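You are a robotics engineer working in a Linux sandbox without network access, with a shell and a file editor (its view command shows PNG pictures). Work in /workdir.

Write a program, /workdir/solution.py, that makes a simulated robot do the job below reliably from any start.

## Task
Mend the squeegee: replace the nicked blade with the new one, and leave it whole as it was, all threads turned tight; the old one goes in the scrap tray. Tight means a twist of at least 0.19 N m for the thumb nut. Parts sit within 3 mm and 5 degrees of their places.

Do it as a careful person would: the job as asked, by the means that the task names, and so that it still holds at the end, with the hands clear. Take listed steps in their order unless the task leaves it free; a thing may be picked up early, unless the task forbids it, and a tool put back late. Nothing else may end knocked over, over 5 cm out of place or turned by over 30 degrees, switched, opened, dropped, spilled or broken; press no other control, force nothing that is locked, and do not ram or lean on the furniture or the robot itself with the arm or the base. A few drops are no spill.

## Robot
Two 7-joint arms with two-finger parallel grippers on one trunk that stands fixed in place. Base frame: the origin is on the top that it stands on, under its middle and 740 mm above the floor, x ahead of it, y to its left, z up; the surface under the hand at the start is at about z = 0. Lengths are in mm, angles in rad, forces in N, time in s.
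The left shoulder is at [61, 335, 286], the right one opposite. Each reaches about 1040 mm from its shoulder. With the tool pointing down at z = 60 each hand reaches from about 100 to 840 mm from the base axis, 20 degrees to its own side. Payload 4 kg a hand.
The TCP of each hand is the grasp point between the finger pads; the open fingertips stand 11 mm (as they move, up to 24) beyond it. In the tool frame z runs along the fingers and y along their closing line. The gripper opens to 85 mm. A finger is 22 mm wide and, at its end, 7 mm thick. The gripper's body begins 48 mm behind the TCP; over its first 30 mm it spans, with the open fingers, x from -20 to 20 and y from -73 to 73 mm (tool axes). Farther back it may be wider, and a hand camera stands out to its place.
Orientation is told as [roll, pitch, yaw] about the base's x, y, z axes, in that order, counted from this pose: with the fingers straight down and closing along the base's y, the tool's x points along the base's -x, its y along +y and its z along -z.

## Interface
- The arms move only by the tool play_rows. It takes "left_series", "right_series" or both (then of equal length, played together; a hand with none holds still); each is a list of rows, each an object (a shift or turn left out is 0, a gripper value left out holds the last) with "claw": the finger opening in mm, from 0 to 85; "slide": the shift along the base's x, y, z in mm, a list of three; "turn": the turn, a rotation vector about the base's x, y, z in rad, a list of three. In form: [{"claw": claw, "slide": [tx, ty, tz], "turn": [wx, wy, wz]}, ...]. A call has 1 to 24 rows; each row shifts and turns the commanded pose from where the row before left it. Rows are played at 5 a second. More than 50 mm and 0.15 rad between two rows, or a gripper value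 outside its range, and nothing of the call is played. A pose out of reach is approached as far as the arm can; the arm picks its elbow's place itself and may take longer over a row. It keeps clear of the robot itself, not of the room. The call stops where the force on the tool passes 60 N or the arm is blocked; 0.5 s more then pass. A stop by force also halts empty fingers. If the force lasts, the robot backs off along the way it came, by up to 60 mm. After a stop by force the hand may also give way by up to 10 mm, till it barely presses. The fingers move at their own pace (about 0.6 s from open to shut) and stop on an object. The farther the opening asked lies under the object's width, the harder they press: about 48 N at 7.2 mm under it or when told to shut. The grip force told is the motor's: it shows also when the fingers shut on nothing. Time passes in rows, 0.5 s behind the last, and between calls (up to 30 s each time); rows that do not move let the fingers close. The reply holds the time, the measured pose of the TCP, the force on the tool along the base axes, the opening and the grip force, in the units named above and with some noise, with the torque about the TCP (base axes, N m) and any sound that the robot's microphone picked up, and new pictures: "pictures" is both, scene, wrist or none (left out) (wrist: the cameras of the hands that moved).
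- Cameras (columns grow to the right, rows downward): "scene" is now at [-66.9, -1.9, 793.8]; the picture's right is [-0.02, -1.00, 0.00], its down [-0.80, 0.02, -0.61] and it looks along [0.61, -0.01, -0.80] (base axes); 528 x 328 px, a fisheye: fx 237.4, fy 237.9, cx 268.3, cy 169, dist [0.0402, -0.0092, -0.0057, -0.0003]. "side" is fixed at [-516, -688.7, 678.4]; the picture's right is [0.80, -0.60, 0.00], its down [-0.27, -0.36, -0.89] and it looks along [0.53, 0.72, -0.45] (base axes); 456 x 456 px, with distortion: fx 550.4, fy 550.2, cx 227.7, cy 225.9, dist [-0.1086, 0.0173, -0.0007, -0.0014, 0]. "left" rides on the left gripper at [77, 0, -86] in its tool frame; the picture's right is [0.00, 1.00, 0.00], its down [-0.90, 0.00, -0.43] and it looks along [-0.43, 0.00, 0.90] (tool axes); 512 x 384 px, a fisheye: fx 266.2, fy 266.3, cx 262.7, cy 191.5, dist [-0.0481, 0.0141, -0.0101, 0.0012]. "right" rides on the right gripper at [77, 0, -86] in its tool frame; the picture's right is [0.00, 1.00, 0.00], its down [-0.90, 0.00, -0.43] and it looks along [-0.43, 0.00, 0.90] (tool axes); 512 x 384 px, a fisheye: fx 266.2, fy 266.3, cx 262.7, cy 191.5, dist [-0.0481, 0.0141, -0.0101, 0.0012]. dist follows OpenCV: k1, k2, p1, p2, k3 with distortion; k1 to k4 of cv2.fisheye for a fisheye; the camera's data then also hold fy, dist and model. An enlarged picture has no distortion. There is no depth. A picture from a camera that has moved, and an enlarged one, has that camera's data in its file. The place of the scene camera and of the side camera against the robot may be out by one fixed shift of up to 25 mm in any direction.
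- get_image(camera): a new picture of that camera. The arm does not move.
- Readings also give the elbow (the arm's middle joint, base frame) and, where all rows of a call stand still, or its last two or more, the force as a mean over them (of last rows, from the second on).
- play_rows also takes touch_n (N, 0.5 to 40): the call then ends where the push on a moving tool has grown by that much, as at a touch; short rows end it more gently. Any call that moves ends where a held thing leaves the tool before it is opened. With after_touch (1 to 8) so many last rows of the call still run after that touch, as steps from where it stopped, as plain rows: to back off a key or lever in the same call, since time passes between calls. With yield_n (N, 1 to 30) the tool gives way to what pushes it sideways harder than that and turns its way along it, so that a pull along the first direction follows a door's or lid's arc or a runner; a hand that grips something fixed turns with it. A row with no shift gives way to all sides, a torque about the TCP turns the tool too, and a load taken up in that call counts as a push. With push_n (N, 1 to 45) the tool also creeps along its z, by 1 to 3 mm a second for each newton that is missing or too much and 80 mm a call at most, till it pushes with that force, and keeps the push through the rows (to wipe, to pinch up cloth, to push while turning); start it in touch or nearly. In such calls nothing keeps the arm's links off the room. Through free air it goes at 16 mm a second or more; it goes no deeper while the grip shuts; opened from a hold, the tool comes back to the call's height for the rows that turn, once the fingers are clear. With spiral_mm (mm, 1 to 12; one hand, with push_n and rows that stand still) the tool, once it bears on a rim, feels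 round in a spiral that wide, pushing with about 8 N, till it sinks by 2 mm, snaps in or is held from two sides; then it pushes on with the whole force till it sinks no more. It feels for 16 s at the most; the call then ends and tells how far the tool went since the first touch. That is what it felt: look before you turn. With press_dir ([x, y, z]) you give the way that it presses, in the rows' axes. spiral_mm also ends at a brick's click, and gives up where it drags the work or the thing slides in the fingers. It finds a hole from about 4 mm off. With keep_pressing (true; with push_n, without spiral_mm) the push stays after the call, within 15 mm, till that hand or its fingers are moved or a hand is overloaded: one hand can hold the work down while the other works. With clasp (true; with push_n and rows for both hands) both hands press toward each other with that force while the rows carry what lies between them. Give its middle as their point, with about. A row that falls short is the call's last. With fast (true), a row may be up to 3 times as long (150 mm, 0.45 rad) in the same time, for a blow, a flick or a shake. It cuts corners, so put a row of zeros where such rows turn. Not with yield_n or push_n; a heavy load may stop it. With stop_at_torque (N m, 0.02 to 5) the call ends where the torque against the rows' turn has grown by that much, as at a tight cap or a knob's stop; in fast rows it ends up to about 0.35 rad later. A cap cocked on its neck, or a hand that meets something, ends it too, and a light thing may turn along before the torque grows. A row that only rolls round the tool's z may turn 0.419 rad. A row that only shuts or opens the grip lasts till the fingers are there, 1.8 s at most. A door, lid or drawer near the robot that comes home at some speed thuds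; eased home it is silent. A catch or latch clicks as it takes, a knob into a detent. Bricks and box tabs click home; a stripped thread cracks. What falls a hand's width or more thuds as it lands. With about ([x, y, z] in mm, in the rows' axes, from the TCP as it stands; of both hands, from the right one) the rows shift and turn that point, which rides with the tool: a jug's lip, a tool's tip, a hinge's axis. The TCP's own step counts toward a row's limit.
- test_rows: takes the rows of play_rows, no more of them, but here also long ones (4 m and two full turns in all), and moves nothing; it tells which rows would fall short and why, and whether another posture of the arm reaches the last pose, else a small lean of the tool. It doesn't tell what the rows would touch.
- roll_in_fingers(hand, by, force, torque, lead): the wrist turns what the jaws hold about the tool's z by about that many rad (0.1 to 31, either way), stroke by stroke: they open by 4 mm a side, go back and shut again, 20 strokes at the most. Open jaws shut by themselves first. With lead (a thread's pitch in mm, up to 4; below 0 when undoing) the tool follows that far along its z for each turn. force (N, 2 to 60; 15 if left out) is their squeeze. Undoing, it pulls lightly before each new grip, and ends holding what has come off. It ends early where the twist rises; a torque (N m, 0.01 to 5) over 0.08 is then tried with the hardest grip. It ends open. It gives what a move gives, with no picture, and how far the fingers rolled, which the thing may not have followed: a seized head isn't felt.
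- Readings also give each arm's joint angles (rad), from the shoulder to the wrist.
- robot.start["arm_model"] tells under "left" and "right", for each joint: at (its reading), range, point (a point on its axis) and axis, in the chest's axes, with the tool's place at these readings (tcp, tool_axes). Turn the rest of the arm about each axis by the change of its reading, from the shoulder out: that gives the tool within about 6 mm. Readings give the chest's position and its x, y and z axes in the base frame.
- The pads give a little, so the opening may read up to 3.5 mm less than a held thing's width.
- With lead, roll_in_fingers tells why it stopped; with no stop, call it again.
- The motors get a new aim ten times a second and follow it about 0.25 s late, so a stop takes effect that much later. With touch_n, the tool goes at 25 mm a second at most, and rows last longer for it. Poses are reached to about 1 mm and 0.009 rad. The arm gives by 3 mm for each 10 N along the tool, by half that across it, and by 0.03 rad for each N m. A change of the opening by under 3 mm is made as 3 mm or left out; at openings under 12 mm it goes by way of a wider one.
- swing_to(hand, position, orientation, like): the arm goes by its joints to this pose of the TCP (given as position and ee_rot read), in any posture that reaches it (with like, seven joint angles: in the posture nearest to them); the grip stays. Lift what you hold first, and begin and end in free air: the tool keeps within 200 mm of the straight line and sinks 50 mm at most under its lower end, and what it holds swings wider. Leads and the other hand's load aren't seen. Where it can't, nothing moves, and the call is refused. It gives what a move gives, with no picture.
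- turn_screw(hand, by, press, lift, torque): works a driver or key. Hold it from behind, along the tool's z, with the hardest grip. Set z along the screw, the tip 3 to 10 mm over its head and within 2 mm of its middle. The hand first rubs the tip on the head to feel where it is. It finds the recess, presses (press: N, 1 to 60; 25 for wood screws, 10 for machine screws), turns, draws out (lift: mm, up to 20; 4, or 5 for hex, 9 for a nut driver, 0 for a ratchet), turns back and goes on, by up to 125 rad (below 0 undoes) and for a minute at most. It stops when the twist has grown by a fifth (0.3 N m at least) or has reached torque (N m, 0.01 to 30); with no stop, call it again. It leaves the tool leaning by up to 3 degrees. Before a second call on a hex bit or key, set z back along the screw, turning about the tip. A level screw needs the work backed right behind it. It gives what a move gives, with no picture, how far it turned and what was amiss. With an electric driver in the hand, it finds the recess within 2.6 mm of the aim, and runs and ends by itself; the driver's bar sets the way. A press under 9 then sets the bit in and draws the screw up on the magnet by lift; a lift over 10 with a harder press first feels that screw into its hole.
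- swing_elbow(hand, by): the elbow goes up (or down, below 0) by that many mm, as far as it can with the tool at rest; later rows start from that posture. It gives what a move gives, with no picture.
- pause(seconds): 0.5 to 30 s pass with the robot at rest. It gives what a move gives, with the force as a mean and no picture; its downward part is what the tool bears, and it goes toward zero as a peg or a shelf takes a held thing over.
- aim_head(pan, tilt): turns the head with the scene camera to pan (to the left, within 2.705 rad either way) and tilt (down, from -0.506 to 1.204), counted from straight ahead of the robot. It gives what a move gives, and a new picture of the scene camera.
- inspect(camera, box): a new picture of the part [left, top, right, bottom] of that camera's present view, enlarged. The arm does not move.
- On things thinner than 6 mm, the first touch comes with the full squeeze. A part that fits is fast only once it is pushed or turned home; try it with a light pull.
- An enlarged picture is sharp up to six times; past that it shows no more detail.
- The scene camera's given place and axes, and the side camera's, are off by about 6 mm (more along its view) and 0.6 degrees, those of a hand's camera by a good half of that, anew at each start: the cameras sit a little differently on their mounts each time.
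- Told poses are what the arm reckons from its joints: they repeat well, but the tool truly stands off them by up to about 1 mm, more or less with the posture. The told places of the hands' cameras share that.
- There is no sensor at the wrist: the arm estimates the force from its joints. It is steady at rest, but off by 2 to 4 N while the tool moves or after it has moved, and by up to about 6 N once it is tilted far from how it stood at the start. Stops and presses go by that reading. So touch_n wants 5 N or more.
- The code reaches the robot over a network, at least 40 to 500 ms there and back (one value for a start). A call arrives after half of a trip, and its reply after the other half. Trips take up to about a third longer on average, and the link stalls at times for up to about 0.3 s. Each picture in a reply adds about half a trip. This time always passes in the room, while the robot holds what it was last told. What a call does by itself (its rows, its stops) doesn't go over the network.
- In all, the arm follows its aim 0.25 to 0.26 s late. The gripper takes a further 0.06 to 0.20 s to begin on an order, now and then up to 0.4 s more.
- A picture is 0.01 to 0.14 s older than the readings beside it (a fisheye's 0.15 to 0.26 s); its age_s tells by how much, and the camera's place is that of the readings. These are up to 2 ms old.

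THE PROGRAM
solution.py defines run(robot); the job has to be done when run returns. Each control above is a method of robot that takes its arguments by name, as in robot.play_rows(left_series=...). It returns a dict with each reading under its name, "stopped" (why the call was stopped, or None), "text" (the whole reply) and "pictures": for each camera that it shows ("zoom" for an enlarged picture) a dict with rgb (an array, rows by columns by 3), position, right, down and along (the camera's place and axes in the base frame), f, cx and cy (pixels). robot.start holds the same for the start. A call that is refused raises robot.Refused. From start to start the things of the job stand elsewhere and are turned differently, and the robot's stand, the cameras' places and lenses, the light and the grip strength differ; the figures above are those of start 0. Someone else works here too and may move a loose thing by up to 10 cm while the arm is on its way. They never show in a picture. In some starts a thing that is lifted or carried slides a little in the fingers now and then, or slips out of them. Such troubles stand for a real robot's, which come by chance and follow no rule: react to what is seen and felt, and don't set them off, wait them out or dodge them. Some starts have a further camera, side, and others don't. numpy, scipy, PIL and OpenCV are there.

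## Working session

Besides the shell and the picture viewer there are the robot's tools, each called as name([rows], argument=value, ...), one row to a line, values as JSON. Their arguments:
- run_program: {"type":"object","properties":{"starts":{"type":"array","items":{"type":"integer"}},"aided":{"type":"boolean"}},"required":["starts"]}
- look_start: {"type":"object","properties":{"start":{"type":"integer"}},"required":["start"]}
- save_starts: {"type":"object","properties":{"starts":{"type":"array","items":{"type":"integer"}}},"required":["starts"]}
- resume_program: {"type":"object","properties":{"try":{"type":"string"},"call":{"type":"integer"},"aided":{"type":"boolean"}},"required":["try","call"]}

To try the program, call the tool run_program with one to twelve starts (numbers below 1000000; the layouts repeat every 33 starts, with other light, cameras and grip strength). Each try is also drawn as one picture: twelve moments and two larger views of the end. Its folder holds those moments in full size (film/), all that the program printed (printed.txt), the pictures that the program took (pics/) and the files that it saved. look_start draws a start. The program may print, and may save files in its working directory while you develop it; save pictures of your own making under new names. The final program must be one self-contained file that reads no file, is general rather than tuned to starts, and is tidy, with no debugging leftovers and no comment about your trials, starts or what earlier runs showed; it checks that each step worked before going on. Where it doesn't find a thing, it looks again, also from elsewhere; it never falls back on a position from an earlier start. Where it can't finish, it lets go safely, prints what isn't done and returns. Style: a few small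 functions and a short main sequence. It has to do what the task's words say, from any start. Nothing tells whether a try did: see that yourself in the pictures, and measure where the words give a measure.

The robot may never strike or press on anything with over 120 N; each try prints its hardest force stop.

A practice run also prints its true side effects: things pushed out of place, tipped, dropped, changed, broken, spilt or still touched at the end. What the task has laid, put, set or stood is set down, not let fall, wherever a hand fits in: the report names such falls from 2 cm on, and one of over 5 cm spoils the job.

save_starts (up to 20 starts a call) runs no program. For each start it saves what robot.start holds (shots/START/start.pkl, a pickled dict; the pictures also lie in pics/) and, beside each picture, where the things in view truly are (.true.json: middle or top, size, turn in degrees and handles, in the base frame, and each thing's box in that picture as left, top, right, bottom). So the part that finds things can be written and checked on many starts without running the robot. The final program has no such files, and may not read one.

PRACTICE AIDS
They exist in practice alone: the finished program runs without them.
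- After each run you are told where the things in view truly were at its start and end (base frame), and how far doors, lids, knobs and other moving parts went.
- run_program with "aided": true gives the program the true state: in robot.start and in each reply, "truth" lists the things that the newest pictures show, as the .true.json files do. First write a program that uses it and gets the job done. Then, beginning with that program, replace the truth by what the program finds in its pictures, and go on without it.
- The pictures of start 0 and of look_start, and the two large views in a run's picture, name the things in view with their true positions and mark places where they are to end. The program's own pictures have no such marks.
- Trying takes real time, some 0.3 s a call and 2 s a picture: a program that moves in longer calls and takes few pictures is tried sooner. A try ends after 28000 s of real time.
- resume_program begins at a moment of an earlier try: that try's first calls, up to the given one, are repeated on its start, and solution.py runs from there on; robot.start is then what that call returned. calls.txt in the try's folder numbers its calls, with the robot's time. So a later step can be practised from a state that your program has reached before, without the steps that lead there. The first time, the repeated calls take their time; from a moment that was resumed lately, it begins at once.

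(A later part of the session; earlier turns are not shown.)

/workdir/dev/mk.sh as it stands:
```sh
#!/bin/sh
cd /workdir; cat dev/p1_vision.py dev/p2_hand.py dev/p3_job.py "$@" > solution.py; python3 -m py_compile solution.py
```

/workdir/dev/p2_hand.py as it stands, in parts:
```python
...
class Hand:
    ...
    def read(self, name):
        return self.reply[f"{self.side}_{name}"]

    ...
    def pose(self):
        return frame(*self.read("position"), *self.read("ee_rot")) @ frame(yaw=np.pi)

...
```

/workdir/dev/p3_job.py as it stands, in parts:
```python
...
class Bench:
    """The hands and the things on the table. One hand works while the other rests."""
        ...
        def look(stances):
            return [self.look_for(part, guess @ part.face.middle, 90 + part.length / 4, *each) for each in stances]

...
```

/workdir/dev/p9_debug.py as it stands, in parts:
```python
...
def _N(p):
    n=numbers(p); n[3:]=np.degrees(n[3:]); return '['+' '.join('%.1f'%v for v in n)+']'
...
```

View /tmp/a.png

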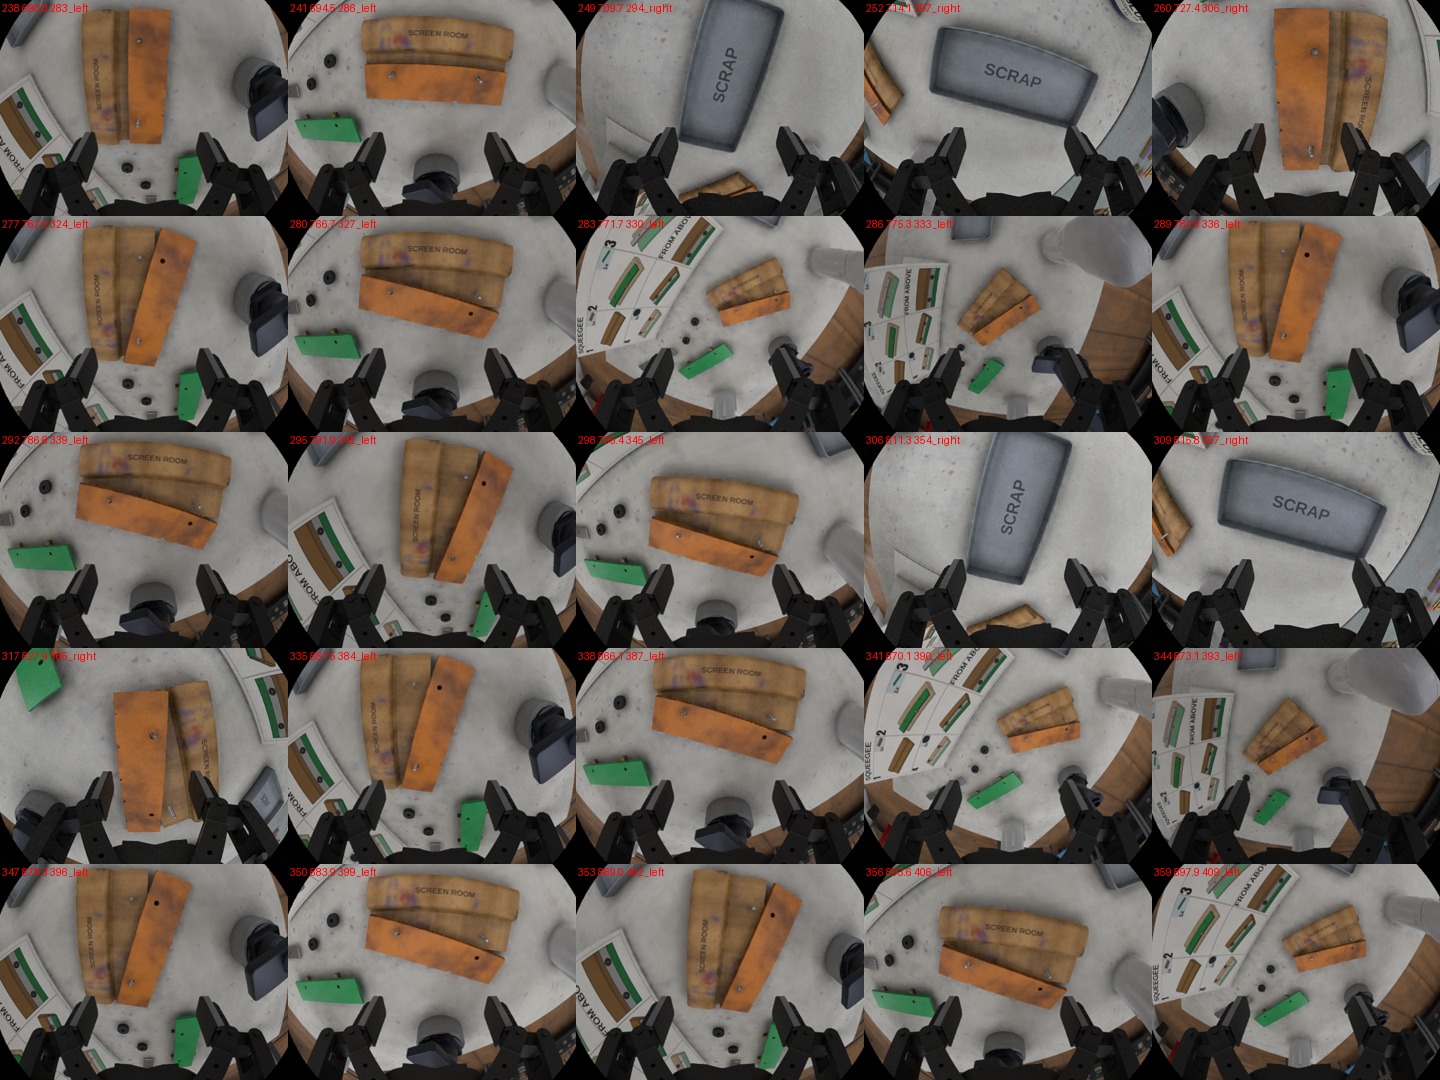

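```bash
cd /workdir; sed -n '260,268p;317,325p' runs/075_start431/calls.txt | tr '\n' ';'; cat > dev/x11.py <<'E'


def experiment(robot):
    b=Bench(robot); h=min(b.hands,key=lambda h:h.pose[2,3])
    print(h.side,_N(h.pose),h.read('force'),h.read('wrist_torque'),h.read('finger_gap'),h.read('grasp_force'))
    h.look()
    print([(t['name'],t['centre'],t['yaw'],t['tilt']) for t in _S['now'] if t['name'] in('nicked blade','squeegee handle')])
E
dev/mk.sh dev/p9_debug.py dev/x11.py
```

```text
260 727.4 s get_image;261 728.7 s play_rows;262 731.4 s play_rows;263 733.1 s play_rows;264 735.9 s play_rows;265 737.2 s play_rows;266 741.4 s play_rows;267 743.1 s play_rows;268 745.5 s play_rows;317 827.9 s get_image;318 829.3 s play_rows;319 831.9 s play_rows;320 833.2 s play_rows;321 834.8 s play_rows;322 836.1 s play_rows;323 837.8 s play_rows;324 841.2 s play_rows;325 843.0 s play_rows;
```

resume_program(try="075_start431", call=264, aided=true)

```text
start 431: the program ran to its end; ended at 737 s after 2 calls; force stops 0; side effects: none; picture: runs/076_start431/film.png
truly, at the start (base frame, mm): squeegee handle middle [215.0, -119.0, 18.0], turned -123.0 degrees; new blade middle [220.0, 179.0, 17.0], turned -115.0 degrees; clamp bar middle [187.0, -101.0, 25.0], turned -123.0 degrees; thumb nut middle [221.0, -49.0, 36.0], turned -123.0 degrees; thumb nut middle [153.0, -153.0, 36.0], turned -123.0 degrees; nicked blade middle [176.0, -94.0, 16.0], turned -123.0 degrees; scrap top [311.0, -444.0, 4.0], turned -85.0 degrees; leaflet middle [486.0, -45.0, 133.0], turned -98.0 degrees; screen ink pot middle [570.0, -588.0, 65.0], turned -102.0 degrees; relief ink tin middle [570.0, -812.0, 35.0], turned -84.0 degrees; scrap tray middle [311.0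, -444.0, 15.0], turned -85.0 degrees; blade rest middle [220.0, 179.0, 6.0], turned -115.0 degrees; relief ink tin middle [590.0, -932.0, 28.0], turned -67.0 degrees
truly, at the end (base frame, mm): squeegee handle middle [217.0, -120.0, 18.0], turned -123.0 degrees; new blade middle [220.0, 179.0, 17.0], turned -115.0 degrees; clamp bar middle [392.0, 284.0, 4.0], turned -122.0 degrees; thumb nut middle [312.0, 124.0, 8.0], turned 126.0 degrees; thumb nut middle [312.0, 45.0, 8.0], turned 101.0 degrees; nicked blade middle [169.0, -83.0, 19.0], turned -137.0 degrees; scrap top [311.0, -444.0, 4.0], turned -85.0 degrees; blade rest middle [220.0, 179.0, 6.0], turned -115.0 degrees; leaflet middle [486.0, -45.0, 133.0], turned -98.0 degrees; scrap tray middle [311.0, -444.0, 15.0], turned -85.0 degrees
right [177.6 -96.6 68.4 -0.0 -0.1 57.7] [-0.1, -0.8, -1.8] [0.1, 0.09, -0.02] 41.2 0.0
[('squeegee handle', [217.0, -120.0, 18.0], -123.0, 0), ('nicked blade', [169.0, -83.0, 19.0], -137.0, 10)]
```

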